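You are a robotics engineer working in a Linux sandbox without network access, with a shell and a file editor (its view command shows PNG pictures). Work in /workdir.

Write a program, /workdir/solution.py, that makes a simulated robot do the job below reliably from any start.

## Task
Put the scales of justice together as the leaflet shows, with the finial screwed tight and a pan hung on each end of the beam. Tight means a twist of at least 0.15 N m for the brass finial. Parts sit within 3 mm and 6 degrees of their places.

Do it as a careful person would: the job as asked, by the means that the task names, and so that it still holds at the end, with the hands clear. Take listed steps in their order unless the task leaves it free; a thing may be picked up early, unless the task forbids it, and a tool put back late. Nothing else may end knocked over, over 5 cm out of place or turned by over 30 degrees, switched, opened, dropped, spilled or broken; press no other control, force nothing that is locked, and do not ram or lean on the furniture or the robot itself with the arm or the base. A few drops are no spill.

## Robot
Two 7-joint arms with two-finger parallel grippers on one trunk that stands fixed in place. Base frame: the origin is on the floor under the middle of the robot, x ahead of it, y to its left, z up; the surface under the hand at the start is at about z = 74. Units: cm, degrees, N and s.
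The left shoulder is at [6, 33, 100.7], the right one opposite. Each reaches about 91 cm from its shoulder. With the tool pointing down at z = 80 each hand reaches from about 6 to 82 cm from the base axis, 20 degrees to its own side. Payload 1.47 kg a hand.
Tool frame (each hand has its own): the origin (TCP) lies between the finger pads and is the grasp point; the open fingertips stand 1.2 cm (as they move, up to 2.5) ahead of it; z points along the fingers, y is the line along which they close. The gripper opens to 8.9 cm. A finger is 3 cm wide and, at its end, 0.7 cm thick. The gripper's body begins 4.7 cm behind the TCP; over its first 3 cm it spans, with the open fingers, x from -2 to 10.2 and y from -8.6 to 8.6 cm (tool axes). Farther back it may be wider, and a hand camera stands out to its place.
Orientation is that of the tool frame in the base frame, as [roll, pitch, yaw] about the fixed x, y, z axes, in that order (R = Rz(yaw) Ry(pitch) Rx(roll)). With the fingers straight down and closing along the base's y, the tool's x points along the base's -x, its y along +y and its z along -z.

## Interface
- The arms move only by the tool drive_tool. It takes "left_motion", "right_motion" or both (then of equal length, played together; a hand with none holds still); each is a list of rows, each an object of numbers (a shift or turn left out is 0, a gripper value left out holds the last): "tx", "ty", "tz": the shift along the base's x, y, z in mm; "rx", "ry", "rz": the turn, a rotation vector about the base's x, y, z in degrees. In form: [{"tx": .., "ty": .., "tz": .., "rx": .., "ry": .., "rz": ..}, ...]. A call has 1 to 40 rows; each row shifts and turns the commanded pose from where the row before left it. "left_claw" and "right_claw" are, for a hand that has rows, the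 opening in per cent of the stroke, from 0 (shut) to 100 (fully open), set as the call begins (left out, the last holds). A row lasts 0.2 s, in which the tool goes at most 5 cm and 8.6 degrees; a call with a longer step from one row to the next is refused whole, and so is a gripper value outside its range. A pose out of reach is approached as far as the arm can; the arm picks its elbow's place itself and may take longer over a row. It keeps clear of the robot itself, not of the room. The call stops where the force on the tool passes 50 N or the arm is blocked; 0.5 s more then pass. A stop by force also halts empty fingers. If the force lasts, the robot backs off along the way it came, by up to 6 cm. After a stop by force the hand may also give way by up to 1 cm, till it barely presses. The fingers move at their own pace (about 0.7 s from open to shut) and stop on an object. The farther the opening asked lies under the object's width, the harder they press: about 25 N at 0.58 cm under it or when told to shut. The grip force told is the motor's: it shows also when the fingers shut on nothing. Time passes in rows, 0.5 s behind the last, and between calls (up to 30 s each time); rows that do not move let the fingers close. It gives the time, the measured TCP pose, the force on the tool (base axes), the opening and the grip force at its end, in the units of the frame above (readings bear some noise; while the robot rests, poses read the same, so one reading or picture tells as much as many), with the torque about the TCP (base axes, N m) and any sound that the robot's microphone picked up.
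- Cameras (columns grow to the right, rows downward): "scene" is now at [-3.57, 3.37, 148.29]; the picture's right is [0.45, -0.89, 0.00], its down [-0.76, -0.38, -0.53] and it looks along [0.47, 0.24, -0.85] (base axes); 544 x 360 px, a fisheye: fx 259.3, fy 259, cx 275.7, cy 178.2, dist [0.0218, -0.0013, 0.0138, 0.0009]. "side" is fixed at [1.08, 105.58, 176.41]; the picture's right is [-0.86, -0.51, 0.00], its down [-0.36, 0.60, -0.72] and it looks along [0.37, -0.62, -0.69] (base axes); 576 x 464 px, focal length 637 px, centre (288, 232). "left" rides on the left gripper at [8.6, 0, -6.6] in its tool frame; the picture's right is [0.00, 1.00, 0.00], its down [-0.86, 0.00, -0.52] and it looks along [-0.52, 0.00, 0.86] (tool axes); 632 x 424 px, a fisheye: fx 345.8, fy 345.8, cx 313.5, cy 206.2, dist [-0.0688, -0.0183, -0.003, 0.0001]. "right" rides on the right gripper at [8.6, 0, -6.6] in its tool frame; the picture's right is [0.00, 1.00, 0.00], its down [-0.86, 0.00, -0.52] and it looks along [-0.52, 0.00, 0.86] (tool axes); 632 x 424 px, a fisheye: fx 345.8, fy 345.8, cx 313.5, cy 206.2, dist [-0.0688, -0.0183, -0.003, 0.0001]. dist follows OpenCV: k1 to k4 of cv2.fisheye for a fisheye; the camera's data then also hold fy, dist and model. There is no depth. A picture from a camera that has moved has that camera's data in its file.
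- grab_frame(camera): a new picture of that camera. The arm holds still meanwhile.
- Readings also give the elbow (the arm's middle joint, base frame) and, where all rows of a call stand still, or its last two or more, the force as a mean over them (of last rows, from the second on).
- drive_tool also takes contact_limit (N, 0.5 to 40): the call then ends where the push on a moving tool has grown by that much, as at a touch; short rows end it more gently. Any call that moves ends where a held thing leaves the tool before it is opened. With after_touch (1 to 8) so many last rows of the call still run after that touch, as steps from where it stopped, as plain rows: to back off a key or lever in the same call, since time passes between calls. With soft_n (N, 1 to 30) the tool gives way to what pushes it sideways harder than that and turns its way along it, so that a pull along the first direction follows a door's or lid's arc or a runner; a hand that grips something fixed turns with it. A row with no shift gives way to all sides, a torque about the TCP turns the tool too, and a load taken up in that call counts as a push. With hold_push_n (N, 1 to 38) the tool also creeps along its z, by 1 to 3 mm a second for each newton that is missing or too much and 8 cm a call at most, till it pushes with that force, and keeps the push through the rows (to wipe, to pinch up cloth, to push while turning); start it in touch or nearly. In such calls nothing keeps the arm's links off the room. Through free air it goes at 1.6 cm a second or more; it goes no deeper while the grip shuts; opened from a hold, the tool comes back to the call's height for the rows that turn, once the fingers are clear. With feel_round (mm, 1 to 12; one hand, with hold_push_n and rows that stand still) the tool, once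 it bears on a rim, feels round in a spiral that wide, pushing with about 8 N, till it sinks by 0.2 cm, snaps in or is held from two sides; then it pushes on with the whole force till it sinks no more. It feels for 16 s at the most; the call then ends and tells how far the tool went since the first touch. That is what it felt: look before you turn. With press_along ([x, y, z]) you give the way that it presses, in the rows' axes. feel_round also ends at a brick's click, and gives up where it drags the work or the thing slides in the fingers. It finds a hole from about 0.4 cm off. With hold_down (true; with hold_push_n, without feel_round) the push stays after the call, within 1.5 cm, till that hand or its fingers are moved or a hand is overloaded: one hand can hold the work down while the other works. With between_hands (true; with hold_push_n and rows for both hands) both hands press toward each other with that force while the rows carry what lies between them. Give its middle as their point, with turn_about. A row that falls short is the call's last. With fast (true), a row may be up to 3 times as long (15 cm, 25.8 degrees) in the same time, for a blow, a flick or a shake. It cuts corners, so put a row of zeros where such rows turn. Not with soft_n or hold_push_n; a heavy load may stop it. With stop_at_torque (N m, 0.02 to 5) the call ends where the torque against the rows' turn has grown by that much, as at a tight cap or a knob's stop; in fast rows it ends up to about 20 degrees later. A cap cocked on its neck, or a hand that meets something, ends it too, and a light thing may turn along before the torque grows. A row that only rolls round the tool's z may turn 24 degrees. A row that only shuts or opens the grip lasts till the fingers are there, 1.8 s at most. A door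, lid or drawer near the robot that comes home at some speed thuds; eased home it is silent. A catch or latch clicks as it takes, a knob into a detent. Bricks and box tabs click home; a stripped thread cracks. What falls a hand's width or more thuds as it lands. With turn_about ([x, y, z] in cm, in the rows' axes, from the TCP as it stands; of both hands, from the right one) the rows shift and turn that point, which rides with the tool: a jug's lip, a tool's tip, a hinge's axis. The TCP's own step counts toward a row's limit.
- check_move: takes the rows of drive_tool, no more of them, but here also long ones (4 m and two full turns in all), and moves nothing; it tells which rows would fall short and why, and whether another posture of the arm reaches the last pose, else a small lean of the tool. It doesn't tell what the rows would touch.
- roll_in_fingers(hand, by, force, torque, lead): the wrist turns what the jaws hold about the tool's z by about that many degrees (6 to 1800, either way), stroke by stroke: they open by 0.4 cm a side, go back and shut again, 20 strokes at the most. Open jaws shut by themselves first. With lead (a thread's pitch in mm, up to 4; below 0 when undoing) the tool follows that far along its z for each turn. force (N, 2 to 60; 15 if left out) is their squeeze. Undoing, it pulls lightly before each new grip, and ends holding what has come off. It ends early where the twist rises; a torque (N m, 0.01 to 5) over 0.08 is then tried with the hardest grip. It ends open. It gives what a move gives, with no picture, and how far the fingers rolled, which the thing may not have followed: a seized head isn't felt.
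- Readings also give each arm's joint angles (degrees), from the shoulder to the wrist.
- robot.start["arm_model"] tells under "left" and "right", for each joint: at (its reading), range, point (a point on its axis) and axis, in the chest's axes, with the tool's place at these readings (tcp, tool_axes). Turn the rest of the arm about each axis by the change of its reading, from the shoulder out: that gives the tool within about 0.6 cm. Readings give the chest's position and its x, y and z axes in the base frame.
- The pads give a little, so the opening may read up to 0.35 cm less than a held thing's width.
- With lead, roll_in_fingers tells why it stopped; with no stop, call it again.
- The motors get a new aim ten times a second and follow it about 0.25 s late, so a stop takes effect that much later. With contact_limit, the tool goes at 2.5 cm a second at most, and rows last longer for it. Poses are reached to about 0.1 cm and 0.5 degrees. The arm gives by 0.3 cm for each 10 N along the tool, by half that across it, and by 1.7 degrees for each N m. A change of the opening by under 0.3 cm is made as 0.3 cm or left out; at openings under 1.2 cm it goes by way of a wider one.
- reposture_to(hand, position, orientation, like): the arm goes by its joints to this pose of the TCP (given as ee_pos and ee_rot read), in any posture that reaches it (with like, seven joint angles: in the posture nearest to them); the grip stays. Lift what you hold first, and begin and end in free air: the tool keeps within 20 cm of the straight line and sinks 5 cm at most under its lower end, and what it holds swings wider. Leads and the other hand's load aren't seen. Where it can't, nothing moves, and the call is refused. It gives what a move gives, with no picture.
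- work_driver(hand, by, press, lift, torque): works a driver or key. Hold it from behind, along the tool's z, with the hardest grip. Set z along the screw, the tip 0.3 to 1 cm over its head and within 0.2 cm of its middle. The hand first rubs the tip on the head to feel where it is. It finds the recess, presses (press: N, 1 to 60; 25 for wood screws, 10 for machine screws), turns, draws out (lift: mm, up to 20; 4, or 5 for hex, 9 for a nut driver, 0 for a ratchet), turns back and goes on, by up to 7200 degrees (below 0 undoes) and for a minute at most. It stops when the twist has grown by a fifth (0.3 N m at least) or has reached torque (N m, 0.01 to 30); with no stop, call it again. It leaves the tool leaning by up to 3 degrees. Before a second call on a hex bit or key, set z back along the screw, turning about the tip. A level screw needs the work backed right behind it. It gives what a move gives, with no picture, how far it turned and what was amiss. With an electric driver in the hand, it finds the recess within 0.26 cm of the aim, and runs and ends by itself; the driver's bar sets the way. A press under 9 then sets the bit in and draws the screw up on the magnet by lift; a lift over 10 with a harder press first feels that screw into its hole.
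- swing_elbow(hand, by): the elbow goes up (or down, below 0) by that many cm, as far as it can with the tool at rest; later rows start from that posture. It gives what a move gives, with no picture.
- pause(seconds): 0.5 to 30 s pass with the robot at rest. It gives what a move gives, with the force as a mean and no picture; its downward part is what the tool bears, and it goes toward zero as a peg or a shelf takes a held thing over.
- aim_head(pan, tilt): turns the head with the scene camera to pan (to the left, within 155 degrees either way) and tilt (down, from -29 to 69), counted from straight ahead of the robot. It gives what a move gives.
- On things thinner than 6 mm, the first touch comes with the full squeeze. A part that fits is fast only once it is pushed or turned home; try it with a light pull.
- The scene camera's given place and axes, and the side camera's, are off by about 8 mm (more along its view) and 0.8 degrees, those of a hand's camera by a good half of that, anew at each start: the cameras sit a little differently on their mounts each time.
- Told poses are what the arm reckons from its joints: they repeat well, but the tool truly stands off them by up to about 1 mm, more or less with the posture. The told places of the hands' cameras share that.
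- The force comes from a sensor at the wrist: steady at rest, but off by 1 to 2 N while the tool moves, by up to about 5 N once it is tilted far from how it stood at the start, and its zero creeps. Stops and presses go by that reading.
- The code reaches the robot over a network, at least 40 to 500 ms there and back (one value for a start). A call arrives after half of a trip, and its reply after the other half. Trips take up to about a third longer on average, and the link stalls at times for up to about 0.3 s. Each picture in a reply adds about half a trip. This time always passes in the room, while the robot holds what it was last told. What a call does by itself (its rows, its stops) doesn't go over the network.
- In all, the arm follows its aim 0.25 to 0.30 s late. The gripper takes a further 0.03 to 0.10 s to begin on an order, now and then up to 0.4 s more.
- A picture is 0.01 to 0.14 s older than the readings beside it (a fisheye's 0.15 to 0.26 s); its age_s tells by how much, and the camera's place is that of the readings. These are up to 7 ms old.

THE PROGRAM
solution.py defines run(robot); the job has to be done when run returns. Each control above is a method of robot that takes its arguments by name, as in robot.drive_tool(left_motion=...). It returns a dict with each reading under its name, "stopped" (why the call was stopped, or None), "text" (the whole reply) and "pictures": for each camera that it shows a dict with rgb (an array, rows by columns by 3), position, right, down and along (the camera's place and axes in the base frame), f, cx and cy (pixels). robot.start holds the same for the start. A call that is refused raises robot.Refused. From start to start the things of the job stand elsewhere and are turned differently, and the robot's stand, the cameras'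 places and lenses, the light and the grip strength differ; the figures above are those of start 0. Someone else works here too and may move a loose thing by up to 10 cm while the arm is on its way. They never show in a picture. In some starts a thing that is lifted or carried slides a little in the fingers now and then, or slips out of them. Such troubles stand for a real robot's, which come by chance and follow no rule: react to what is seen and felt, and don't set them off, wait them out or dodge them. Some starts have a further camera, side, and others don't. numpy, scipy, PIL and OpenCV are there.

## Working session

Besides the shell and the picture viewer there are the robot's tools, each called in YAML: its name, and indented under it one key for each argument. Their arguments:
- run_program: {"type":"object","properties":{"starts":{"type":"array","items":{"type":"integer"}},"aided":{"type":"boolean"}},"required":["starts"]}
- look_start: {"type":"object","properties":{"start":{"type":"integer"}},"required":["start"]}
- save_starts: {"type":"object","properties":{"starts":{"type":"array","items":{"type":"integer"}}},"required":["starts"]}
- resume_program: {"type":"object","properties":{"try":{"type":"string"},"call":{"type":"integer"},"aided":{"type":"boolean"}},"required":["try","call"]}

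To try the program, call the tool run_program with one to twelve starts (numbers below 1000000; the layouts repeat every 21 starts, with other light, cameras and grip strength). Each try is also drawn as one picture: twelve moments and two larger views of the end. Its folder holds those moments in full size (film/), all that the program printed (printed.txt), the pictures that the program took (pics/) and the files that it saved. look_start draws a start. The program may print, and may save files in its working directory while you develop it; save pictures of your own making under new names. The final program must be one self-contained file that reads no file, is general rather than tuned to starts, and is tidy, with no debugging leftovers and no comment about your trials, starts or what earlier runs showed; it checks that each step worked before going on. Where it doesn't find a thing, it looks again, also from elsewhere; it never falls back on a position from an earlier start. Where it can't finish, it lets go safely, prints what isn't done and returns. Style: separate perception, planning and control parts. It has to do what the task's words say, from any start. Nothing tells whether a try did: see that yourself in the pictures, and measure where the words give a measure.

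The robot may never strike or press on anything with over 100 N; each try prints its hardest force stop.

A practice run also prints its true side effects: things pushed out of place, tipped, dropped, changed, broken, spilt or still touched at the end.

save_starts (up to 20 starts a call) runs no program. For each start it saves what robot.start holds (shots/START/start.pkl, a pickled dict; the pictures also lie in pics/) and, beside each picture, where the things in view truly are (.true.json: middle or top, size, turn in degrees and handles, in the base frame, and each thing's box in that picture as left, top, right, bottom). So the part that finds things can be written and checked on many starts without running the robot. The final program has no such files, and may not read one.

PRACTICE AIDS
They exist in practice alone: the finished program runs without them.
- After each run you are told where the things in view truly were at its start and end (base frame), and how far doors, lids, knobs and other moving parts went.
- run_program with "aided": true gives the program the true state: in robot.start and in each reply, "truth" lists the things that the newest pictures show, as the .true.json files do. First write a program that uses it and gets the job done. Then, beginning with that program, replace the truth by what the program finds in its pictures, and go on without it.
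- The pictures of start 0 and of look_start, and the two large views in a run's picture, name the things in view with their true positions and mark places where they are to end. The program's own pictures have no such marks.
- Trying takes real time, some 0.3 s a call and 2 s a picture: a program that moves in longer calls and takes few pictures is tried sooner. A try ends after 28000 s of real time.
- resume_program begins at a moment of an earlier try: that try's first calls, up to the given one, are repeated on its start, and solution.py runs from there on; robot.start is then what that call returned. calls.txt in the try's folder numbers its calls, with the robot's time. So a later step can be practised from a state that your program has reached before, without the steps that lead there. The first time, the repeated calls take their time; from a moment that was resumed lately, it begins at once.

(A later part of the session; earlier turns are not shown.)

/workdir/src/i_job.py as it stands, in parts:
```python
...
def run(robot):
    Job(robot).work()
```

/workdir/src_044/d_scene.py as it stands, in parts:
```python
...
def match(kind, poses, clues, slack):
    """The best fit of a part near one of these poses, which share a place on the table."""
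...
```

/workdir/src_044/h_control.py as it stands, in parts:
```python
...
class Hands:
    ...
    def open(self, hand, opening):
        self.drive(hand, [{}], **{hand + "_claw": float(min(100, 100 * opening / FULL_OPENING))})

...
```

View /workdir/v/a.png

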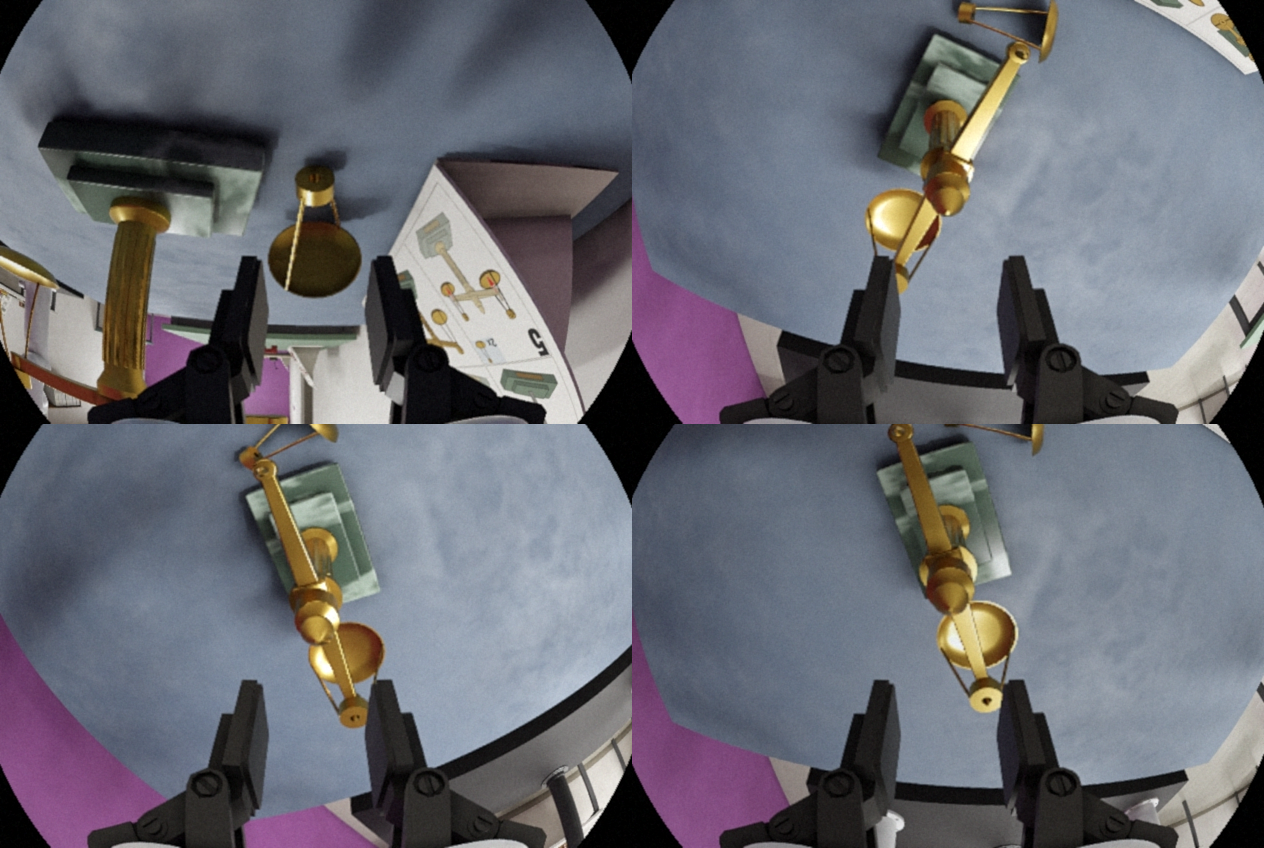

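```bash
cd /workdir && cat src/d_scene.py
```

```text
# ---------------------------------------------------------------------------
# Perception: finding the parts by their silhouettes
# ---------------------------------------------------------------------------

PARTS = ("plinth", "column", "beam", "finial", "pan", "pan")
FIXED = 1e-6             # the doubt about something that cannot change
PERCHED_DOUBT = (0.4, 0.4, 0.2, 0.06, 0.06, 0.1)

Find = namedtuple("Find", "score fill kind pose")


def colour_of(kind):
    return "marble" if kind == "plinth" else "brass"


class Thing:
    """A part or the leaflet. The plinth carries what is mounted on it, as (kind, offset)."""

    def __init__(self, kind, T, perched=False):
        self.kind, self.pose, self.mounted = kind, T, []
        self.perched = perched   # it need not rest flat on the table
        self.fit = 1.0           # the share of its outline that lay on edges when it was last seen
        self.rise = 0.0          # how much higher it seemed to that camera than it is

    @property
    def pieces(self):
        return [(SHAPES[kind], colour_of(kind), self.pose @ offset)
                for kind, offset in [(self.kind, np.eye(4))] + self.mounted]

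    @property
    def middle(self):
        return apply(self.pose, SHAPES[self.kind].middle)

    @property
    def cloud(self):
        return np.vstack([apply(T, shape.cloud) for shape, _, T in self.pieces])

    def moved(self, motion):
        """A copy, as it would stand after a motion."""
        copy = Thing(self.kind, motion @ self.pose)
        copy.mounted = list(self.mounted)
        return copy

    def body(self, rise=FIXED):
        """A body that may slide and turn on the table, or in all ways if perched. Hung pans are left out."""
        if self.perched:
            return Body(self.pieces, shift(*self.middle), PERCHED_DOUBT)
        spin = FIXED if self.kind in ROUND and abs(self.pose[2, 2]) > 0.9 else 0.2
        pieces = [piece for i, piece in enumerate(self.pieces) if i == 0 or piece[0] is not SHAPES["pan"]]
        return Body(pieces, shift(*self.middle), (1, 1, rise, FIXED, FIXED, spin), grounded=True)


def screens_of(things):
    return [(shape, T) for thing in things for shape, _, T in thing.pieces]


class Clues:
    """What a view says for and against a part, pixel by pixel, leaving out what is known."""

    def __init__(self, view, leaflet, screens=()):
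        self.view = view
        self.clear = view.shows(view.grid) & ~view.behind(*view.fingers)
        if leaflet:
            self.clear &= ~grown(view.behind(SHAPES["leaflet"], leaflet.pose), 4)
        self.explain(screens)

    def explain(self, screens):
        claimed = np.zeros_like(self.clear)
        for shape, T in screens:
            if apply(inv(self.view.pose) @ T, shape.middle)[2] > 0:
                claimed |= self.view.silhouette(shape, T)
        self.free = self.clear & ~grown(claimed, 2)
        maps = {name: layer[::COARSE, ::COARSE] for name, layer in self.view.maps.items()}
        maps["brass"] = np.maximum(maps["brass"], 0.7 * maps["glare"])
        self.table, self.marble = maps["table"] * self.clear, maps["marble"] * self.clear
        self.evidence = {colour: (1.2 * maps[colour] - 0.2) * self.free - 0.8 * self.table
                         for colour in ("brass", "marble")}

    def weigh(self, kind, T):
        """The evidence for a part at this pose, the number of pixels that could give some, and of all its pixels."""
        outlines = self.view.outlines(SHAPES[kind], T)
        corner, stencil = cutout(outlines)
        return [float((window(layer, corner, stencil.shape[::-1]) * stencil).sum())
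                for layer in (self.evidence[colour_of(kind)], self.free)] + [float(stencil.sum())]

    def votes(self, points, plinth):
        """The evidence for brass at each point of a grid, and which points are in plain sight."""
        pixels = self.view.project(points) / COARSE
        layers = np.dstack([self.evidence["brass"] - 0.5 * self.table - 1.3 * self.marble, self.free, self.table])
        votes, free, table = np.moveaxis(self.view.sample(layers.astype(np.float32), pixels), -1, 0)
        seen = self.view.shows(pixels * COARSE) & (free > 0.5)
        unsure, local = seen & (table < 0.5), inv(plinth.pose)
        seen[unsure] = ~SHAPES["plinth"].hides(apply(local, self.view.pose[:3, 3]), apply(local, points[unsure]))
        return votes * seen, seen

    def spots(self, colour, height):
        """Where blobs of a colour lie on the table, if their middles are at this height."""
        count, labels, stats, centres = cv2.connectedComponentsWithStats((self.evidence[colour] > 0.4).astype(np.uint8))
        spots = []
        for label in 1 + np.flatnonzero(stats[1:, cv2.CC_STAT_AREA] >= 20):
            ring = grown(labels == label, 5) & self.free & (labels == 0)
            spot = self.view.cast(centres[label] * COARSE, height)
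            if self.table[ring].sum() > 0.4 * ring.sum() and np.linalg.norm(spot - self.view.pose[:3, 3]) < 75:
                spots.append((stats[label, cv2.CC_STAT_AREA], spot))
        return spots


def cutout(outlines):
    """The corner and the mask of the smallest window round some outlines."""
    points = np.vstack(outlines)
    corner = np.floor(points.min(0)).astype(int)
    return corner, paint(outlines, corner, np.ceil(points.max(0)).astype(int) - corner + 1)


def window(layer, corner, size):
    """A part of a map, with zeros beyond its border."""
    move = np.float32([[1, 0, -corner[0]], [0, 1, -corner[1]]])
    return cv2.warpAffine(layer.astype(np.float32, copy=False), move, tuple(map(int, size)), flags=cv2.INTER_NEAREST)


def slide_match(kind, T, clues, reach, slack):
    """The shift over the table that fits a part best. Views may disagree by slack."""
    shape, step = SHAPES[kind], reach / 12
    span = np.arange(-12, 13) * step
    slides = np.stack(np.meshgrid(span, span, 0), -1)[:, :, 0]
    middle = apply(T, shape.middle)
    total = np.zeros(slides.shape[:2], np.float32)
    for clue in clues:
        moves = np.round((clue.view.project(middle + slides) - clue.view.project(middle)) / COARSE).astype(int)
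        least, most = moves.min((0, 1)), moves.max((0, 1))
        corner, stencil = cutout(clue.view.outlines(shape, T))
        patch = window(clue.evidence[colour_of(kind)], corner + least, most - least + stencil.shape[::-1])
        response = cv2.matchTemplate(patch, stencil.astype(np.float32), cv2.TM_CCORR)
        scores = response[moves[..., 1] - least[1], moves[..., 0] - least[0]]
        total += 0.1 * scores + 0.9 * cv2.dilate(scores, np.ones((1 + 2 * round(slack / step),) * 2))
    return total.max(), shift(*slides[np.unravel_index(total.argmax(), total.shape)]) @ T


def match(kind, poses, clues, slack):
    """The best fit of a part near one of these poses, which share a place on the table."""
    middle = apply(poses[0], SHAPES[kind].middle)
    clues = [clue for clue in clues if clue.view.shows(clue.view.project(middle))]
    if not clues:
        return Find(0, 0, kind, poses[0])
    fits = sorted((slide_match(kind, T, clues, 4.5, slack) for T in poses), key=lambda fit: -fit[0])
    score, T = max((slide_match(kind, T, clues, 1.8, slack) for _, T in fits[:4]), key=lambda fit: fit[0])
    _, free, whole = np.transpose([clue.weigh(kind, T) for clue in clues])
    return Find(score, score / (free.sum() + 1) if (free > 0.5 * whole).any() else 0, kind, T)


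def nudge_match(kind, T, clue, frame, steps):
    """Nudge a pose by ever finer steps (twists in a frame) while its silhouette gains by it."""
    best = clue.weigh(kind, T)[0]
    for scale in (1, 1, 1, 0.5, 0.5, 0.5, 0.25, 0.25, 0.125):
        for step in np.vstack([steps, np.negative(steps)]):
            nudged = frame @ twist(scale * step) @ inv(frame) @ T
            score = clue.weigh(kind, nudged)[0]
            if score > 1.005 * best + 1:
                best, T = score, nudged
    return T


def brass_field(clues, plinth, low, high, step):
    """A grid of points, and how well the views agree that each lies in brass of no known part."""
    points = np.stack(np.meshgrid(*map(np.arange, low, high, [step] * 3), indexing="ij"), -1)
    total, count = 0, 1
    for clue in clues:
        votes, seen = clue.votes(points, plinth)
        total, count = total + votes, count + seen
    return points, total / count


def brass_places(clues, plinth):
    """Where most unknown brass is, low over the table or at any height by the plinth; the likeliest first."""
    table = plinth.pose[2, 3]
    points, field = brass_field(clues, plinth, (24, -52, table + 0.5), (100, 77, table + 20), 1.0)
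    field *= (points[..., 2] < table + 9) | (np.linalg.norm((points - plinth.middle)[..., :2], axis=-1) < 13)
    mass = uniform_filter(np.maximum(field - 0.3, 0), 5, mode="constant")
    for _ in range(3):
        if mass.max() > 0.002:
            place = points[np.unravel_index(mass.argmax(), mass.shape)]
            mass[np.linalg.norm(points - place, axis=-1) < 10] = 0
            yield place


def poses_within(kind, points, field, chains=400):
    """Distinct poses of a part, in any attitude, that lie well inside the brass of a field."""
    shape, chance = SHAPES[kind], np.random.default_rng(0)
    cloud = chance.permutation(shape.cloud)[:90] - shape.middle
    origin, step = points[0, 0, 0], points[1, 1, 1] - points[0, 0, 0]

    def inside(poses):
        return map_coordinates(field, ((apply(poses, cloud) - origin) / step).T, order=1, cval=-1.5).mean(0)

    seeds = points[field >= np.sort(field, axis=None)[-300]]
    poses = pose(Rotation.from_quat(chance.normal(size=(chains, 4))).as_matrix(), chance.choice(seeds, chains))
    scores = inside(poses)
    for scale in np.geomspace(2.0, 0.08, 150):
        sizes = scale * np.r_[1, 1, 1, 1 / np.sqrt(np.var(cloud, 0).sum() - np.var(cloud, 0))]
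        tried = poses @ twist(chance.normal(size=(chains, 6)) * sizes * (chance.random((chains, 6)) < 0.4))
        gains = np.maximum(inside(tried) - scores, 0)
        poses[gains > 0], scores = tried[gains > 0], scores + gains
    found, tree = [], cKDTree(shape.cloud)
    for T in poses[np.argsort(-scores)[:min(120, np.sum(scores > 0))]] @ shift(*-shape.middle):
        if all(tree.query(apply(inv(other) @ T, shape.corners))[0].max() > 0.7 for other in found):
            found.append(T)
    return found[:8]


def stay_heading(T, views, screens, span):
    """A pan's pose turned about its axis, by up to span degrees, till its two thin stays lie on lines in the views."""
    angles = np.arange(-span, span + 1)
    turned, bare = T @ turn(Z, angles), Shape(SHAPES["pan"].solids[:2])
    stays = [(np.linspace(cone.a, cone.b, 24)[2:-2], np.tile(cone.axes[2], (20, 1))) for cone in SHAPES["pan"].solids[2:]]
    points, along = joined(stays)
    points, along = apply(turned, points), apply(pose(turned[:, :3, :3]), along)
    merit = 0
    for view in views:
        eye = view.pose[:3, 3]
        across = unit(np.cross(along, points - eye)) * (0.13 + 0.005 * np.linalg.norm(points - eye, axis=-1, keepdims=True))
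        left, middle, right = (view.sample(view.smooth, view.project(points + side * across)) for side in (-1, 0, 1))
        dark, bright = np.minimum(left, right) - middle, middle - np.maximum(left, right)
        contrast = np.linalg.norm(np.maximum(dark, 0) + 0.4 * np.maximum(bright, 0), axis=-1)
        seen = view.shows(view.project(points))
        for shape, place in [(bare, T), view.fingers] + screens:
            seen &= ~shape.hides(apply(inv(place), eye), apply(inv(place), points.reshape(-1, 3))).reshape(seen.shape)
        merit = merit + (np.sqrt(np.maximum(contrast - 4, 0)) * seen).sum(1)
    merit = np.convolve(merit, (0.7, 1, 0.7), "same")
    return turned[np.argmax(merit * (1 + 0.3 * np.exp(-(angles / 20) ** 2)))] if merit.max() > 50 else T


def fit_near(kind, T, frame, doubt, views, screens):
    """A part fitted close to a pose, and its body. A pan is then turned by its stays and fitted again."""
    bodies = [Body(Thing(kind, T).pieces, frame, doubt) for _ in range(3)]
    for body, reaches in zip(bodies, ((10, 6, 3, 2, 2), (5, 3, 2, 2), (2, 2, 2))):
        adjust([body], views, screens, reaches)
    body = max(bodies, key=lambda body: body.support)
    if kind == "pan":
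        T = stay_heading(body.motion @ T, views, screens, 25)
        body = Body(Thing(kind, T).pieces, frame, doubt)
        adjust([body], views, screens, (2, 2))
    return body.motion @ T, body


def find_leaflet(views, table):
    """The leaflet, by its lower edge: it covers the table behind that, but not before it or beside it."""
    step = 0.5
    spots = np.stack(np.meshgrid(np.arange(60, 104, step), np.arange(-50, 75, step), table, indexing="ij"), -1)[:, :, 0]
    covered, count = 0, 0.5
    for view in views:
        pixels = view.project(spots)
        seen = view.shows(pixels) * view.sample(Clues(view, None).clear.astype(np.float32), pixels / COARSE)
        covered, count = covered + seen * (1 - 2 * view.sample(view.maps["table"], pixels)), count + seen
    span = np.arange(-26, 26.1, step)
    offsets = np.stack(np.meshgrid(span, span, 0, indexing="ij"), -1)[:, :, 0]
    best, leaflet = 0.4, None
    for yaw in np.arange(-30, 31, 1.5):
        depth, aside, _ = np.moveaxis(apply(turn(Z, -yaw), offsets), -1, 0)
        beyond = np.abs(aside) - LEAFLET_WIDTH / 2
        kernel = (np.abs(depth) < 1.5) * np.where(beyond < 0, np.sign(depth), -3.0 * (beyond < 3) * (depth > 0))
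        scores = cv2.filter2D((covered / count).astype(np.float32), -1, kernel / np.abs(kernel).sum(),
                              borderType=cv2.BORDER_CONSTANT)
        if scores.max() > best:
            spot = spots[np.unravel_index(scores.argmax(), scores.shape)]
            best, leaflet = scores.max(), Thing("leaflet", shift(*spot) @ turn(Z, yaw))
    return leaflet


# ---------------------------------------------------------------------------
# Perception: the scene as far as it is known
# ---------------------------------------------------------------------------

GOOD_FIT = 0.4           # the least share of a part's outline that has to lie on edges
FAIR_FIT = 0.5           # a held part that fits less well than this is tried in other attitudes
SURE_FIT = 0.68          # a fallen part that fits less well than this may be perched
PERCHED_MARGIN = 0.04    # it counts as perched only if it then fits better by this much

# A held part may slide over the pads and swing between them; a pan, with its low boss, may also lean sideways.
IN_HAND_DOUBT = dict.fromkeys(SHAPES, (0.5, 0.15, 0.5, 0.015, 0.15, 0.04)) | {"pan": (0.5, 0.1, 0.5, 0.08, 0.15, 0.04)}
IN_HAND_STEPS = np.diag([0.4, 0, 0.4, 0.06, 0.08, 0])[[0, 2, 4, 3]]
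IN_HAND_SWINGS = np.setdiff1d(np.arange(-42, 43, 7), 0)


class Scene:
    def __init__(self):
        self.calibration = Calibration()
        self.calibrated = False
        self.leaflet = None
        self.parts = []          # what stands or lies on the table
        self.held = None         # the part in the working hand
        self.mounted = []        # shared with the plinth, and kept while that is lost from sight
        self.fallen = set()      # kinds that may rest in any way

    @property
    def plinth(self):
        return next((part for part in self.parts if part.kind == "plinth"), None)

    @property
    def missing(self):
        kinds = list(PARTS)
        for kind in [part.kind for part in self.others()] + [kind for kind, _ in self.mounted]:
            kinds.remove(kind)
        return kinds

    def others(self, *things):
        return [part for part in self.parts + [self.held] if part and part not in things]

    def screens(self, thing):
        """All that may cover a thing in a picture, with what is mounted on it."""
        return screens_of(self.others(thing)) + screens_of([thing])[1:]

    def survey(self, views):
        """Find the leaflet and all parts afresh. The first survey also calibrates the cameras."""
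        self.parts = []
        self.leaflet = self.leaflet or find_leaflet(views, self.calibration.table)
        for _ in range(3):
            found = self._detect(views)
            if found and not self.calibrated:
                self._calibrate(list(found), views)
            for thing, rivals in found.items():
                self._confirm(thing, [thing.pose] + rivals, views)
            self.fallen.update(self.missing)

    def search(self, views, hints):
        """Look for fallen parts in any attitude, such as on the plinth. Hints are likely (kind, pose) pairs."""
        doubted = [part for part in self.others(self.plinth) if part.kind in self.fallen and part.fit < SURE_FIT]
        self.parts = [part for part in self.parts if part not in doubted]
        hints = hints + [(part.kind, part.pose) for part in doubted]
        clues = [Clues(view, self.leaflet) for view in views]
        for kind in self.missing:
            for clue in clues:
                clue.explain(screens_of(self.others(self.plinth)) + screens_of([self.plinth])[1:])
            for place in brass_places(clues, self.plinth):
                low = np.maximum(place - 12, (0, -99, self.calibration.table))
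                starts = poses_within(kind, *brass_field(clues, self.plinth, low, place + 12, 0.3))
                starts += [T for hinted, T in hints if hinted == kind and np.linalg.norm(T[:3, 3] - place) < 12]
                near = sorted((view for view in views if view.shows(view.project(place))),
                              key=lambda view: np.linalg.norm(view.pose[:3, 3] - place))[:7]
                if not starts or not near:
                    continue
                readings = [self._fitted(Thing(kind, starts[0], perched=True), starts, near)]
                readings += [self._fitted(flat, [flat.pose], near) for flat in doubted
                             if flat.kind == kind and flat not in self.parts and np.linalg.norm(flat.middle - place) < 12]
                best = max(readings, key=lambda part: part.fit - PERCHED_MARGIN * part.perched)
                if best.fit >= GOOD_FIT:
                    self.parts.append(best)
                    break

    def forget(self, thing):
        """Give up what was known of a part; it may have fallen."""
        self.parts = [part for part in self.parts if part is not thing]
        self.held = None if self.held is thing else self.held
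        self.fallen.add(thing.kind)

    def update(self, view):
        """Forget the parts that a view shows to be gone, and find them if it shows where they went."""
        clue = Clues(view, self.leaflet)
        for part in list(self.parts):
            if view.shows(view.project(part.middle)):
                clue.explain(self.screens(part))
                score, free, whole = clue.weigh(part.kind, part.pose)
                if free > max(0.4 * whole, 40) and score < 0.05 * free:
                    self.parts.remove(part)
        if self.missing:
            for thing, rivals in self._detect([view]).items():
                self._confirm(thing, [thing.pose] + rivals, [view])

    def locate(self, thing, views, rise=FIXED):
        """Measure a part closely; it is forgotten if it does not fit."""
        if thing not in self.parts:
            return False
        slid = match(thing.kind, [thing.pose], [Clues(views[-1], self.leaflet, self.screens(thing))], 0).pose
        starts = [thing.pose, slid] if apart(slid, thing.pose)[0] > 0.4 else [thing.pose]
        return self._confirm(thing, starts, views, rise)

    def locate_plinth(self, views):
        """Measure the plinth closely against this camera, and how far the beam has turned in its play."""
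        plinth = self.plinth
        if not self.locate(plinth, views, rise=0.1):
            return False
        for index, (kind, offset) in enumerate(self.mounted):
            deviation = self.deviation(index, views) if kind == "beam" else None
            if deviation is not None:
                self.mounted[index] = kind, offset @ turn(Z, heading(deviation))
                return self._confirm(plinth, [plinth.pose], views, 0.1)
        return True

    def locate_held(self, view):
        """Measure how the held part sits in the fingers; if it fits badly, it may have swung between the pads."""
        held, screens, fits = self.held, screens_of(self.parts), []
        pads, steps = view.tool @ shift(z=1.5), IN_HAND_STEPS[:3 + (held.kind == "pan")]
        nudged = nudge_match(held.kind, held.pose, Clues(view, self.leaflet, screens), pads, steps)
        for starts in ((held.pose, nudged), pads @ turn(Y, IN_HAND_SWINGS) @ inv(pads) @ held.pose):
            fits += [fit_near(held.kind, start, pads, IN_HAND_DOUBT[held.kind], [view], screens) for start in starts]
            T, body = max(fits, key=lambda fit: fit[1].support)
            if body.fit > FAIR_FIT:
                break
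        held.pose, held.fit = T if body.fit >= GOOD_FIT else held.pose, body.fit

    def deviation(self, index, views):
        """How far a mounted part is seen from its seat, as a pose in the seat's frame, or None."""
        kind, offset = self.mounted[index]
        seat = shift(z=self.plinth.rise) @ self.plinth.pose @ offset
        tilt, spin = {"pan": (0.04, 0.2), "beam": (0.01, 0.1)}.get(kind, (0.01, FIXED))
        doubt = (0.05, 0.05, 0.5, tilt, tilt, spin)
        screens = self.screens(self.plinth)
        del screens[index - len(self.mounted)]
        T, body = fit_near(kind, seat, seat @ shift(z=BOSS_BOTTOM * (kind == "pan")), doubt, views,
                           screens + screens_of([self.plinth])[:1])
        return inv(seat) @ T if body.fit > GOOD_FIT else None

    def _calibrate(self, things, views):
        prior = self.calibration.information
        for reaches in ((12, 8, 5, 3), (4, 2, 2)):
            self.calibration.information = prior
            bodies = [thing.body() for thing in things]
            adjust(bodies, views, (), reaches, learn=True)
            for thing, body in zip(things, bodies):
                thing.pose = body.motion @ thing.pose
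        self.leaflet = find_leaflet(views, self.calibration.table) or self.leaflet
        self.calibrated = True

    def _fitted(self, thing, starts, views, rise=FIXED):
        """A part, fitted to the edges in the views from the best of some poses. It stays on or over the table."""
        screens, fits = screens_of(self.others(thing)), []
        for start in starts:
            thing.pose = start
            for reaches in ((10, 6, 3), (3, 2, 2)):
                body = thing.body(rise)
                adjust([body], views, screens, reaches)
                moved = body.motion @ thing.pose
                sunk = min(apply(moved, SHAPES[thing.kind].corners)[:, 2].min() - self.calibration.table, 0)
                risen = sunk if thing.perched else (moved - thing.pose)[2, 3]
                thing.pose = shift(z=-risen) @ moved
                if thing.kind == "pan" and reaches[0] > 3:
                    thing.pose = stay_heading(thing.pose, views, screens, 90)
            fits.append((body.support * body.fit, body.fit, risen, thing.pose))
        _, thing.fit, thing.rise, thing.pose = max(fits, key=lambda fit: fit[0])
        return thing

    def _confirm(self, thing, starts, views, rise=FIXED):
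        """Fit a known part anew, or forget it."""
        if self._fitted(thing, starts, views, rise).fit < GOOD_FIT:
            self.parts.remove(thing)
        return thing.fit >= GOOD_FIT

    def _detect(self, views):
        """Find what is missing among the blobs that nothing known accounts for.

        Gives each find with its rivals: the poses in other rests that have much the same silhouette."""
        clues = [Clues(view, self.leaflet) for view in views]
        found = {}
        for colour in ("marble", "brass"):
            kinds = [kind for kind in RESTS if colour_of(kind) == colour]
            if not set(kinds) & set(self.missing):
                continue
            for clue in clues:
                clue.explain(screens_of(self.others()))
            spots = [spot for clue in clues for spot in clue.spots(colour, self.calibration.table + 1.5)]
            tried, rankings = [], []
            for _, spot in sorted(spots, key=lambda pair: -pair[0])[:30]:
                if all(np.linalg.norm(spot - other) > 2.5 for other in tried):
                    tried.append(spot)
                    rankings.append(sorted(self._readings(kinds, spot, clues), key=lambda find: -find.score))
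            taken = [part.cloud for part in self.parts]
            for find, *others in sorted(rankings, key=lambda finds: -finds[0].score):
                thing = Thing(find.kind, find.pose)
                if find.fill > 0.35 and all(cKDTree(cloud).query(thing.cloud)[0].min() > 0.3 for cloud in taken):
                    taken.append(thing.cloud)
                    if find.kind in self.missing:
                        self._enter(thing, clues)
                        found[thing] = [other.pose for other in others
                                        if other.kind == find.kind and other.score > 0.75 * find.score]
        return found

    def _readings(self, kinds, spot, clues):
        """The best fit at a spot of each kind in each of its likely rests."""
        for kind in kinds:
            for attitude, yaws in RESTS[kind][:None if kind in self.fallen else 1 + (kind == "finial")]:
                place = shift(*spot[:2], self.calibration.table) @ turn(Z, np.array(yaws)) @ resting(kind, attitude)
                yield match(kind, place, clues, 0.2 if self.calibrated else 0.8)

    def _enter(self, thing, clues):
        """Take up a found part. The plinth is turned so that what is mounted on it shows."""
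        def shown(T):
            return sum(clue.weigh(kind, T @ offset)[0] for kind, offset in self.mounted for clue in clues)

        if thing.kind == "plinth":
            thing.mounted = self.mounted
            thing.pose = max(thing.pose @ symmetries("plinth"), key=shown)
        self.parts.append(thing)
```

```bash
cd /workdir && grep -h -B1 -A16 "drag (.*plinth cost" runs/*/out.txt | grep -A3 "left_claw': 0.0\|right_claw': 0.0" | cut -c1-170 | head -90; grep -l "drag (.*plinth cost" runs/*/out.txt
```

```text
   #33 t=92 drive {'left_motion': 1, 'left_claw': 0.0} -> p[64.32, 18.4, 87.91] r[180.0, 0.2, 68.4] F[-1.9, 0.8, 0.1] T0.02 w0.99 J[-10, 34, 31, 90, -19, 61, 94] 
   #34 t=94 drive {'left_motion': 6} -> p[64.34, 18.35, 88.04] r[179.8, 0.2, 43.4] F[-0.2, 0.0, -8.1] T0.0 w0.99 J[-13, 34, 35, 90, -21, 62, 70] 
   #35 t=95 drive {'left_motion': 4, 'contact_limit': 3.0} -> p[64.37, 18.46, 87.92] r[-179.8, 0.1, 43.5] F[-0.3, 1.6, 0.0] T0.01 w0.99 J[-13, 35, 34, 90, -21, 62, 70] 
   #36 t=96 drive {'left_motion': 1, 'left_claw': 27.0} -> p[64.4, 18.42, 88.04] r[-179.8, 0.0, 43.5] F[-0.3, -0.1, 0.3] T0.0 w2.37 J[-13, 35, 34, 90, -21, 62, 70] 
--
   #46 t=120 drive {'left_motion': 1, 'left_claw': 0.0} -> p[64.36, 18.43, 87.92] r[-179.8, 0.0, 44.5] F[-0.2, -0.5, -0.1] T-0.01 w0.99 J[-11, 34, 32, 90, -20, 62, 71] 
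   #47 t=122 drive {'left_motion': 7} -> p[61.46, 18.51, 88.06] r[-179.7, 0.2, 44.1] F[0.0, -0.1, -7.9] T0.0 w0.99 J[-13, 29, 33, 98, -18, 59, 70] 
   #48 t=123 drive {'left_motion': 4, 'contact_limit': 3.0} -> p[61.46, 18.53, 87.92] r[179.6, -0.2, 44.6] F[0.8, 0.8, -5.1] T-0.06 w0.99 J[-14, 28, 33, 99, -18, 58, 71] 
   #49 t=125 drive {'left_motion': 1, 'left_claw': 27.0} -> p[61.47, 18.53, 87.94] r[179.6, -0.2, 44.6] F[0.1, 0.2, -0.1] T-0.01 w2.37 J[-14, 28, 33, 99, -18, 58, 71] 
--
   #232 t=642 drive {'left_motion': 1, 'left_claw': 0.0} -> p[66.96, 18.41, 91.68] r[-179.8, -0.1, -12.5] F[0.7, 1.8, 0.3] T-0.03 w2.47 J[1, 34, 17, 79, -10, 68, 7] 
   #233 t=644 drive {'left_motion': 7} -> p[64.13, 18.03, 92.4] r[-179.5, -0.7, -13.0] F[5.5, -2.2, -1.1] T-0.17 w2.52 J[1, 28, 18, 88, -10, 65, 7] 
   #234 t=645 drive {'left_motion': 1} -> p[64.08, 18.15, 92.38] r[179.6, -0.6, -12.1] F[6.6, -5.3, 7.3] T-0.12 w2.52 J[0, 28, 18, 88, -9, 65, 8] 
   #235 t=647 drive {'left_motion': 1, 'left_claw': 43.3} -> p[64.12, 17.89, 92.31] r[-179.8, -0.5, -12.5] F[0.5, 0.0, -0.1] T0.0 w3.84 J[1, 28, 18, 88, -9, 65, 8] 
--
   #244 t=668 drive {'left_motion': 1, 'left_claw': 0.0} -> p[66.3, 17.84, 91.69] r[179.9, 0.0, -15.2] F[0.5, 0.2, 0.2] T0.01 w2.47 J[2, 33, 17, 81, -10, 67, 4] 
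   #245 t=670 drive {'left_motion': 7} -> p[63.51, 17.61, 92.3] r[-179.8, -0.8, -13.7] F[4.4, -3.1, -1.6] T-0.11 w2.52 J[1, 26, 17, 90, -9, 64, 7] 
   #246 t=671 drive {'left_motion': 1} -> p[63.34, 17.45, 92.21] r[179.4, -0.2, -13.7] F[4.7, -6.3, 4.3] T-0.04 w2.47 J[1, 27, 18, 90, -8, 64, 6] 
   #247 t=673 drive {'left_motion': 1, 'left_claw': 43.3} -> p[62.95, 16.83, 91.84] r[179.3, 0.1, -14.2] F[0.6, 0.0, -0.2] T0.0 w3.84 J[1, 27, 18, 90, -8, 64, 6] 
--
   #321 t=850 drive {'left_motion': 1, 'left_claw': 0.0} -> p[63.39, 16.69, 91.68] r[179.9, 0.1, -15.0] F[0.3, -0.3, 0.1] T0.02 w2.33 J[1, 28, 18, 89, -9, 64, 6] 
   #322 t=852 drive {'left_motion': 7} -> p[60.64, 17.31, 92.19] r[-179.7, -0.1, -12.7] F[4.0, 6.4, -0.3] T0.07 w2.47 J[1, 22, 18, 97, -8, 62, 9] 
   #323 t=853 drive {'left_motion': 1} -> p[60.69, 17.08, 92.21] r[-179.5, -0.9, -12.2] F[5.9, 9.3, 5.0] T0.07 w2.47 J[1, 21, 18, 98, -8, 61, 10] 
   #324 t=855 drive {'left_motion': 1, 'left_claw': 43.3} -> p[60.97, 17.8, 91.89] r[-179.5, -0.9, -11.2] F[0.1, 0.0, 0.0] T-0.01 w3.84 J[0, 22, 18, 98, -8, 61, 10] 
--
   #357 t=931 drive {'left_motion': 1, 'left_claw': 0.0} -> p[61.99, 17.6, 91.75] r[-179.9, -0.1, -2.4] F[0.0, -0.8, -0.1] T0.0 w2.33 J[1, 24, 17, 94, -8, 63, 18] 
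   #358 t=933 drive {'left_motion': 7} -> p[59.17, 17.69, 92.24] r[-179.9, -0.7, -2.3] F[3.7, -0.1, -1.3] T0.02 w2.33 J[1, 18, 18, 102, -6, 60, 18] 
   #359 t=934 drive {'left_motion': 1} -> p[59.28, 17.68, 92.24] r[-180.0, -0.3, -2.3] F[3.5, 0.2, 5.0] T-0.05 w2.33 J[1, 19, 18, 101, -6, 61, 18] 
   #360 t=936 drive {'left_motion': 1, 'left_claw': 43.3} -> p[59.36, 17.68, 92.23] r[180.0, -0.1, -2.3] F[0.2, 0.1, -0.4] T-0.01 w3.84 J[1, 19, 17, 101, -6, 61, 18] 
--
   #369 t=956 drive {'left_motion': 1, 'left_claw': 0.0} -> p[61.96, 17.56, 91.65] r[180.0, -0.2, -2.8] F[-0.1, -0.1, 0.2] T0.0 w2.33 J[2, 24, 16, 94, -8, 62, 18] 
   #370 t=958 drive {'left_motion': 7} -> p[59.15, 17.67, 92.17] r[-180.0, -0.8, -2.6] F[4.1, -0.3, -2.8] T0.06 w2.33 J[1, 18, 17, 102, -6, 60, 18] 
   #371 t=959 drive {'left_motion': 1} -> p[59.2, 17.67, 92.17] r[180.0, -0.6, -2.6] F[3.1, 1.4, 4.3] T0.02 w2.33 J[1, 18, 17, 102, -6, 60, 18] 
   #372 t=961 drive {'left_motion': 1, 'left_claw': 43.3} -> p[59.2, 17.65, 92.17] r[180.0, -0.5, -2.6] F[0.3, -0.1, -0.3] T-0.02 w3.84 J[1, 18, 17, 102, -6, 60, 18] 
--
   #381 t=981 drive {'left_motion': 1, 'left_claw': 0.0} -> p[62.02, 17.55, 91.71] r[179.9, 0.1, -3.1] F[0.3, -1.0, -0.3] T0.01 w2.33 J[2, 24, 16, 94, -7, 63, 17] 
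   #382 t=983 drive {'left_motion': 7} -> p[59.16, 17.68, 92.2] r[180.0, -0.3, -2.9] F[3.9, 0.2, -1.5] T0.03 w2.33 J[2, 18, 16, 102, -6, 60, 17] 
   #383 t=984 drive {'left_motion': 1} -> p[59.17, 17.68, 92.2] r[180.0, -0.3, -2.9] F[3.1, 1.0, 5.1] T0.0 w2.33 J[2, 19, 16, 102, -6, 60, 17] 
   #384 t=986 drive {'left_motion': 1, 'left_claw': 43.3} -> p[59.25, 17.65, 92.2] r[180.0, -0.1, -2.8] F[0.1, -0.1, -0.2] T-0.01 w3.84 J[2, 19, 16, 101, -6, 61, 17] 
--
   #393 t=1006 drive {'left_motion': 1, 'left_claw': 0.0} -> p[61.98, 17.53, 91.68] r[-179.9, 0.3, -3.1] F[0.1, -0.1, -0.2] T0.04 w2.33 J[3, 25, 15, 94, -7, 63, 17] 
   #394 t=1008 drive {'left_motion': 7} -> p[59.18, 17.65, 92.2] r[-179.9, -0.2, -3.0] F[4.1, 0.6, -1.9] T0.05 w2.33 J[2, 18, 16, 102, -6, 60, 17] 
   #395 t=1009 drive {'left_motion': 1} -> p[59.2, 17.65, 92.2] r[-179.9, -0.1, -3.0] F[3.2, 2.4, 4.9] T0.0 w2.33 J[2, 19, 16, 101, -6, 61, 17] 
   #396 t=1011 drive {'left_motion': 1, 'left_claw': 43.3} -> p[59.24, 17.65, 92.13] r[-179.9, 0.0, -3.0] F[0.4, 0.0, 0.0] T-0.01 w3.84 J[2, 19, 16, 101, -6, 61, 17] 
--
   #405 t=1030 drive {'left_motion': 1, 'left_claw': 0.0} -> p[61.95, 17.52, 91.67] r[-179.9, 0.0, -4.0] F[0.0, 0.2, -0.1] T-0.02 w2.33 J[3, 24, 15, 94, -7, 63, 16] 
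   #406 t=1032 drive {'left_motion': 7} -> p[59.07, 17.64, 92.16] r[-179.9, -0.5, -3.7] F[4.2, 1.3, -1.6] T-0.07 w2.33 J[3, 18, 15, 102, -6, 60, 16] 
   #407 t=1033 drive {'left_motion': 1} -> p[59.16, 17.66, 92.15] r[-180.0, -0.4, -3.7] F[3.2, 1.6, 4.2] T-0.08 w2.33 J[3, 18, 15, 102, -6, 60, 16] 
   #408 t=1035 drive {'left_motion': 1, 'left_claw': 43.3} -> p[59.21, 17.65, 92.15] r[180.0, -0.2, -3.7] F[0.2, 0.0, -0.4] T-0.01 w3.84 J[3, 19, 15, 101, -6, 60, 16] 
--
   #417 t=1055 drive {'left_motion': 1, 'left_claw': 0.0} -> p[61.89, 17.46, 91.65] r[180.0, -0.2, -4.1] F[0.3, -0.6, -0.1] T0.01 w2.33 J[4, 24, 14, 95, -7, 62, 16] 
   #418 t=1057 drive {'left_motion': 7} -> p[59.05, 17.67, 92.17] r[180.0, -0.9, -3.9] F[4.3, -0.2, -3.5] T0.06 w2.33 J[3, 18, 15, 103, -5, 59, 16] 
   #419 t=1058 drive {'left_motion': 1} -> p[59.13, 17.66, 92.15] r[-180.0, -0.5, -4.0] F[3.8, 0.4, 2.8] T0.15 w2.33 J[3, 18, 15, 102, -5, 60, 16] 
   #420 t=1060 drive {'left_motion': 1, 'left_claw': 43.3} -> p[59.15, 17.64, 92.13] r[-180.0, -0.4, -3.9] F[0.4, -0.1, -0.3] T-0.01 w3.84 J[3, 18, 15, 102, -5, 60, 16] 
--
   #429 t=1080 drive {'left_motion': 1, 'left_claw': 0.0} -> p[61.85, 17.49, 91.62] r[179.9, 0.0, -4.4] F[0.4, -1.2, 0.1] T0.0 w2.33 J[4, 24, 14, 94, -6, 62, 15] 
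   #430 t=1082 drive {'left_motion': 7} -> p[59.15, 17.63, 92.17] r[-179.9, -0.3, -4.2] F[4.4, 0.2, -1.8] T-0.02 w2.33 J[4, 18, 14, 102, -5, 60, 16] 
   #431 t=1083 drive {'left_motion': 1} -> p[59.19, 17.62, 92.16] r[-180.0, -0.3, -4.2] F[3.6, 1.1, 4.9] T-0.05 w2.33 J[4, 18, 14, 102, -5, 60, 15] 
   #432 t=1085 drive {'left_motion': 1, 'left_claw': 43.3} -> p[59.23, 17.63, 92.14] r[-180.0, -0.2, -4.2] F[0.2, 0.0, 0.0] T-0.01 w3.84 J[4, 19, 14, 101, -5, 60, 15] 
--
   #31 t=82 drive {'left_motion': 1, 'left_claw': 0.0} -> p[75.78, 19.79, 87.85] r[180.0, -19.8, 7.9] F[-0.3, 0.4, 0.3] T-0.01 w0.99 J[3, 40, 12, 81, -22, 42, 33] 
   #32 t=86 drive {'left_motion': 7} -> p[72.93, 19.76, 88.35] r[180.0, -19.9, 7.8] F[0.3, 0.4, -8.3] T-0.03 w0.99 J[3, 34, 12, 90, -22, 39, 35] 
   #33 t=87 drive {'left_motion': 1} -> p[72.92, 19.73, 88.06] r[180.0, -20.1, 7.8] F[1.3, -0.3, -4.8] T-0.04 w0.99 J[3, 34, 12, 91, -22, 38, 35] 
   #34 t=90 drive {'left_motion': 1, 'left_claw': 27.0} -> p[72.84, 19.74, 87.96] r[180.0, -20.0, 7.8] F[0.4, 0.4, -0.1] T-0.01 w2.37 J[3, 34, 12, 91, -22, 38, 35] 
--
   #43 t=108 drive {'left_motion': 1, 'left_claw': 0.0} -> p[73.62, 19.82, 87.8] r[-180.0, -20.0, 7.3] F[0.2, -0.1, 0.0] T-0.05 w0.99 J[3, 36, 12, 89, -21, 39, 33] 
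   #44 t=110 drive {'left_motion': 7} -> p[70.71, 19.73, 88.33] r[179.8, -20.3, 7.2] F[3.4, -1.7, -2.1] T-0.09 w0.99 J[3, 30, 12, 98, -21, 36, 35] 
   #45 t=111 drive {'left_motion': 1} -> p[70.82, 19.74, 88.33] r[179.8, -20.4, 7.3] F[3.2, -1.0, 2.7] T-0.06 w0.99 J[3, 30, 12, 97, -21, 35, 35] 
   #46 t=114 drive {'left_motion': 1, 'left_claw': 27.0} -> p[70.82, 19.75, 88.32] r[179.8, -20.4, 7.3] F[0.5, 0.5, 0.1] T-0.03 w2.37 J[3, 30, 11, 97, -21, 35, 35] 
--
   #35 t=78 drive {'left_motion': 1, 'left_claw': 0.0} -> p[76.27, 22.68, 85.39] r[-179.7, -12.3, 0.1] F[-0.6, -0.1, -0.2] T0.03 w3.20 J[-2, 47, 17, 72, -19, 51, 19] 
--
  workable (0.3s) [68.5   5.45 74.  ] yaw 145.6 lean 0.0 True
  drag (5.5s) plinth cost 6.4 left w2.45 tool [69.1   5.35 92.07] tilt 20 -> table [68.5   5.45 74.  ] yaw 145.6 lean 0.0
--
   #496 t=1338 drive {'left_motion': 1, 'left_claw': 0.0} -> p[69.07, 5.37, 92.03] r[179.8, -20.0, -9.4] F[-0.2, -1.1, -0.1] T0.02 w2.33 J[8, 34, 22, 87, -24, 44, 30] 
   #497 t=1340 drive {'left_motion': 8} -> p[68.84, 5.05, 93.23] r[179.9, -19.8, -34.8] F[0.1, -1.0, -15.5] T0.03 w2.33 J[-3, 35, 34, 87, -21, 45, 0] 
   #498 t=1341 drive {'left_motion': 1} -> p[69.07, 5.07, 92.14] r[-179.9, -20.1, -34.7] F[1.8, -1.5, -11.9] T0.06 w2.33 J[-3, 36, 33, 87, -21, 43, 0] 
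   #499 t=1342 drive {'left_motion': 1, 'left_claw': 43.3} -> p[69.07, 5.07, 92.23] r[-179.9, -20.1, -34.7] F[-0.1, -0.9, 0.0] T0.05 w3.85 J[-3, 36, 33, 87, -21, 43, 0] 
--
   #508 t=1368 drive {'left_motion': 1, 'left_claw': 0.0} -> p[69.35, 5.26, 92.08] r[179.8, -20.0, -4.7] F[0.2, -3.3, 0.4] T0.05 w2.48 J[8, 35, 22, 85, -27, 46, 36] 
   #509 t=1371 drive {'left_motion': 8} -> p[66.39, 5.27, 93.52] r[179.9, -19.8, -4.8] F[-0.1, -0.7, -15.1] T0.03 w2.33 J[7, 28, 23, 92, -26, 45, 37] 
   #510 t=1372 drive {'left_motion': 1} -> p[66.65, 5.22, 92.86] r[-179.9, -20.3, -4.4] F[3.6, -1.3, -7.7] T0.02 w2.33 J[6, 30, 25, 92, -28, 45, 39] 
   #511 t=1374 drive {'left_motion': 1, 'left_claw': 43.3} -> p[66.52, 5.31, 92.47] r[-179.8, -20.3, -4.4] F[0.0, -0.9, 0.2] T0.04 w3.85 J[6, 30, 25, 93, -29, 44, 40] 
--
   #544 t=1461 drive {'left_motion': 1, 'left_claw': 0.0} -> p[67.06, 5.07, 92.06] r[179.8, -20.1, -18.9] F[-0.2, -1.2, -0.2] T0.05 w2.48 J[9, 29, 19, 93, -17, 40, 17] 
   #545 t=1463 drive {'left_motion': 8} -> p[64.15, 5.09, 93.43] r[179.9, -20.3, -19.2] F[3.0, -1.4, -9.7] T-0.04 w2.33 J[9, 23, 20, 100, -16, 38, 17] 
   #546 t=1464 drive {'left_motion': 1} -> p[64.51, 4.76, 93.27] r[180.0, -21.2, -19.3] F[6.0, -3.8, 1.9] T-0.02 w2.33 J[9, 24, 19, 100, -17, 37, 18] 
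   #547 t=1467 drive {'left_motion': 1, 'left_claw': 43.3} -> p[64.5, 4.78, 93.1] r[179.9, -19.9, -19.0] F[0.3, -0.3, -0.5] T0.01 w3.85 J[10, 24, 19, 99, -16, 39, 18] 
--
runs/017_start32/out.txt
runs/018_start32/out.txt
runs/022_start21/out.txt
runs/022_start26/out.txt
runs/022_start28/out.txt
runs/024_start39/out.txt
runs/025_start47/out.txt
runs/025_start49/out.txt
runs/027_start68/out.txt
runs/027_start70/out.txt
runs/030_start39/out.txt
runs/030_start57/out.txt
runs/030_start78/out.txt
runs/030_start81/out.txt
runs/033_start91/out.txt
runs/034_start29/out.txt
runs/034_start34/out.txt
runs/034_start91/out.txt
runs/039_start102/out.txt
runs/039_start57/out.txt
runs/039_start99/out.txt
runs/047_start102/out.txt
runs/047_start33/out.txt
runs/047_start57/out.txt
```

```bash
cd /workdir && python drops.py | awk '$3 ~ /^047/ || $4 ~ /^047/' ; echo; python - <<'E'
import re,glob,numpy as np,subprocess
out=subprocess.run(['python','drops.py'],capture_output=True,text=True).stdout.split('\n')
R=[]
for l in out:
    m=re.match(r'(\w+)\s+h\s*([\d.]+) (\d+)_start\d+.*-> +(LOST|[\d.]+)',l)
    if m: R.append((m[1],float(m[2]),int(m[3]),np.nan if m[4]=='LOST' else float(m[4])))
for k in ('finial','column','pan','beam'):
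    for name,sel in (('old',lambda r:r[2]<46),('047',lambda r:r[2]>=46)):
        a=np.array([(r[1],r[3]) for r in R if r[0]==k and sel(r)])
        if len(a): print(k,name,len(a),'h %.1f'%a[:,0].mean(),'dist med %.1f max %.1f'%(np.nanmedian(a[:,1]),np.nanmax(a[:,1])),'lost',np.isnan(a[:,1]).sum())
fits=[]
for f in glob.glob('runs/0[34]*/out.txt'):
    for l in open(f):
        m=re.match(r'  _fitted .* plinth False .* fit ([\d.]+)',l)
        if m: fits.append(float(m[1]))
print(np.histogram(fits,np.arange(0.2,1,0.05)))
E
sed -n 1,30p src/a_geometry.py; grep -n "class Trouble" -A28 src/*.py
```

```text
beam    h  8.3 047_start57  at [42.  3.] row 16/17 ->   2.4 cm [44.  3. 74.] lean 0
beam    h 19.4 047_start109 at [64.  3.] row 17/27 ->   0.9 cm [64.  2. 75.] lean 90
beam    h 20.7 047_start63  at [54. 16.] row 8/15 ->   3.1 cm [51. 16. 74.] lean 0
column  h  9.5 047_start127 at [ 41. -15.] row 27/27 ->   3.0 cm [ 43. -17.  76.] lean 92
column  h 10.0 047_start127 at [67. 33.] row 6/40 ->   5.6 cm [63. 37. 76.] lean 92
column  h 16.9 047_start127 at [58. 39.] row 5/22 ->   0.2 cm [58. 39. 74.] lean 0
column  h 17.8 047_start57  at [71. 24.] row 6/21 ->   0.4 cm [71. 24. 74.] lean 0
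column  h 23.2 047_start127 at [58. 36.] row 11/22 ->   5.2 cm [63. 37. 76.] lean 92
column  h 29.9 047_start35  at [53. 12.] row 31/31 ->   0.1 cm [53. 12. 77.] lean 0
finial  h  7.0 047_start129 at [74. 26.] row 7/40 ->   7.0 cm [74. 19. 75.] lean 90
finial  h 14.2 047_start63  at [50. 17.] row 10/26 ->  19.5 cm [62.  1. 75.] lean 90
finial  h 16.1 047_start102 at [60. 22.] row 40/40 ->   6.7 cm [58. 16. 75.] lean 90
finial  h 17.4 047_start102 at [56. 15.] row 12/40 ->  17.7 cm [73. 20. 75.] lean 90
pan     h  7.4 047_start63  at [55. 63.] row 12/40 ->   5.6 cm [49. 61. 77.] lean 107
pan     h 11.4 047_start35  at [ 65. -13.] row 37/40 ->   8.1 cm [72. -9. 74.] lean 0
pan     h 14.1 047_start35  at [68. 18.] row 6/17 ->   9.4 cm [77. 17. 77.] lean 107
pan     h 14.1 047_start63  at [64. 56.] row 5/23 ->  12.0 cm [60. 67. 77.] lean 107
pan     h 14.3 047_start41  at [60. 29.] row 5/17 -> LOST
pan     h 14.5 047_start54  at [65.  7.] row 5/20 ->  11.8 cm [57. -2. 77.] lean 107
pan     h 17.0 047_start57  at [54.  9.] row 8/14 ->   5.3 cm [53.  4. 74.] lean 0
pan     h 22.7 047_start54  at [57. 35.] row 13/22 ->   3.5 cm [56. 31. 77.] lean 107
pan     h 24.3 047_start33  at [71. 16.] row 6/16 ->   6.8 cm [77. 20. 77.] lean 107
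pan     h 30.5 047_start33  at [72. 20.] row 15/23 ->   4.6 cm [72. 16. 74.] lean 0

finial old 62 h 14.3 dist med 7.8 max 32.7 lost 1
finial 047 4 h 13.7 dist med 12.3 max 19.5 lost 0
column old 31 h 21.2 dist med 6.0 max 13.2 lost 0
column 047 6 h 17.9 dist med 1.7 max 5.6 lost 0
pan old 42 h 20.7 dist med 6.1 max 15.6 lost 10
pan 047 10 h 17.0 dist med 6.8 max 12.0 lost 1
beam old 24 h 17.3 dist med 1.5 max 12.4 lost 0
beam 047 3 h 16.1 dist med 2.4 max 3.1 lost 0
(array([  0,   0,   1,   0,   3,   1,   0,   3,  62, 154, 308, 313, 235,
        71,   7]), array([0.2 , 0.25, 0.3 , 0.35, 0.4 , 0.45, 0.5 , 0.55, 0.6 , 0.65, 0.7 ,
       0.75, 0.8 , 0.85, 0.9 , 0.95]))
"""Put the scales of justice together: column, beam, finial and two pans.

Perception fits known shapes to the hand cameras' pictures, planning chooses
grasps and clear paths for both arms, and control carries them out and checks
each step by touch and by sight.  Lengths are in cm; poses are 4 x 4 matrices.
"""

from collections import Counter, namedtuple

import cv2
import numpy as np
from scipy.ndimage import map_coordinates, uniform_filter
from scipy.sparse.csgraph import dijkstra
from scipy.spatial import cKDTree
from scipy.spatial.transform import Rotation

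HANDS = ("left", "right")


class Trouble(Exception):
    """A step did not go as planned. The toll is how much patience that takes."""
    toll = 4


class Surprise(Trouble):
    """A thing is no longer where it was."""
    toll = 1


class Blocked(Trouble):
src/a_geometry.py:20:class Trouble(Exception):
src/a_geometry.py-21-    """A step did not go as planned. The toll is how much patience that takes."""
src/a_geometry.py-22-    toll = 4
src/a_geometry.py-23-
src/a_geometry.py-24-
src/a_geometry.py-25-class Surprise(Trouble):
src/a_geometry.py-26-    """A thing is no longer where it was."""
src/a_geometry.py-27-    toll = 1
src/a_geometry.py-28-
src/a_geometry.py-29-
src/a_geometry.py-30-class Blocked(Trouble):
src/a_geometry.py-31-    """No way leads to a pose."""
src/a_geometry.py-32-
src/a_geometry.py-33-
src/a_geometry.py-34-class OutOfReach(Trouble):
src/a_geometry.py-35-    """A part cannot be taken where it is seen."""
src/a_geometry.py-36-    toll = 20
src/a_geometry.py-37-
src/a_geometry.py-38-
src/a_geometry.py-39-# ---------------------------------------------------------------------------
src/a_geometry.py-40-# Geometry
src/a_geometry.py-41-# ---------------------------------------------------------------------------
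src/a_geometry.py-42-
src/a_geometry.py-43-X, Y, Z = np.eye(3)
src/a_geometry.py-44-
src/a_geometry.py-45-
src/a_geometry.py-46-def unit(v):
src/a_geometry.py-47-    v = np.asarray(v, float)
src/a_geometry.py-48-    return v / (np.linalg.norm(v, axis=-1, keepdims=True) + 1e-12)
```

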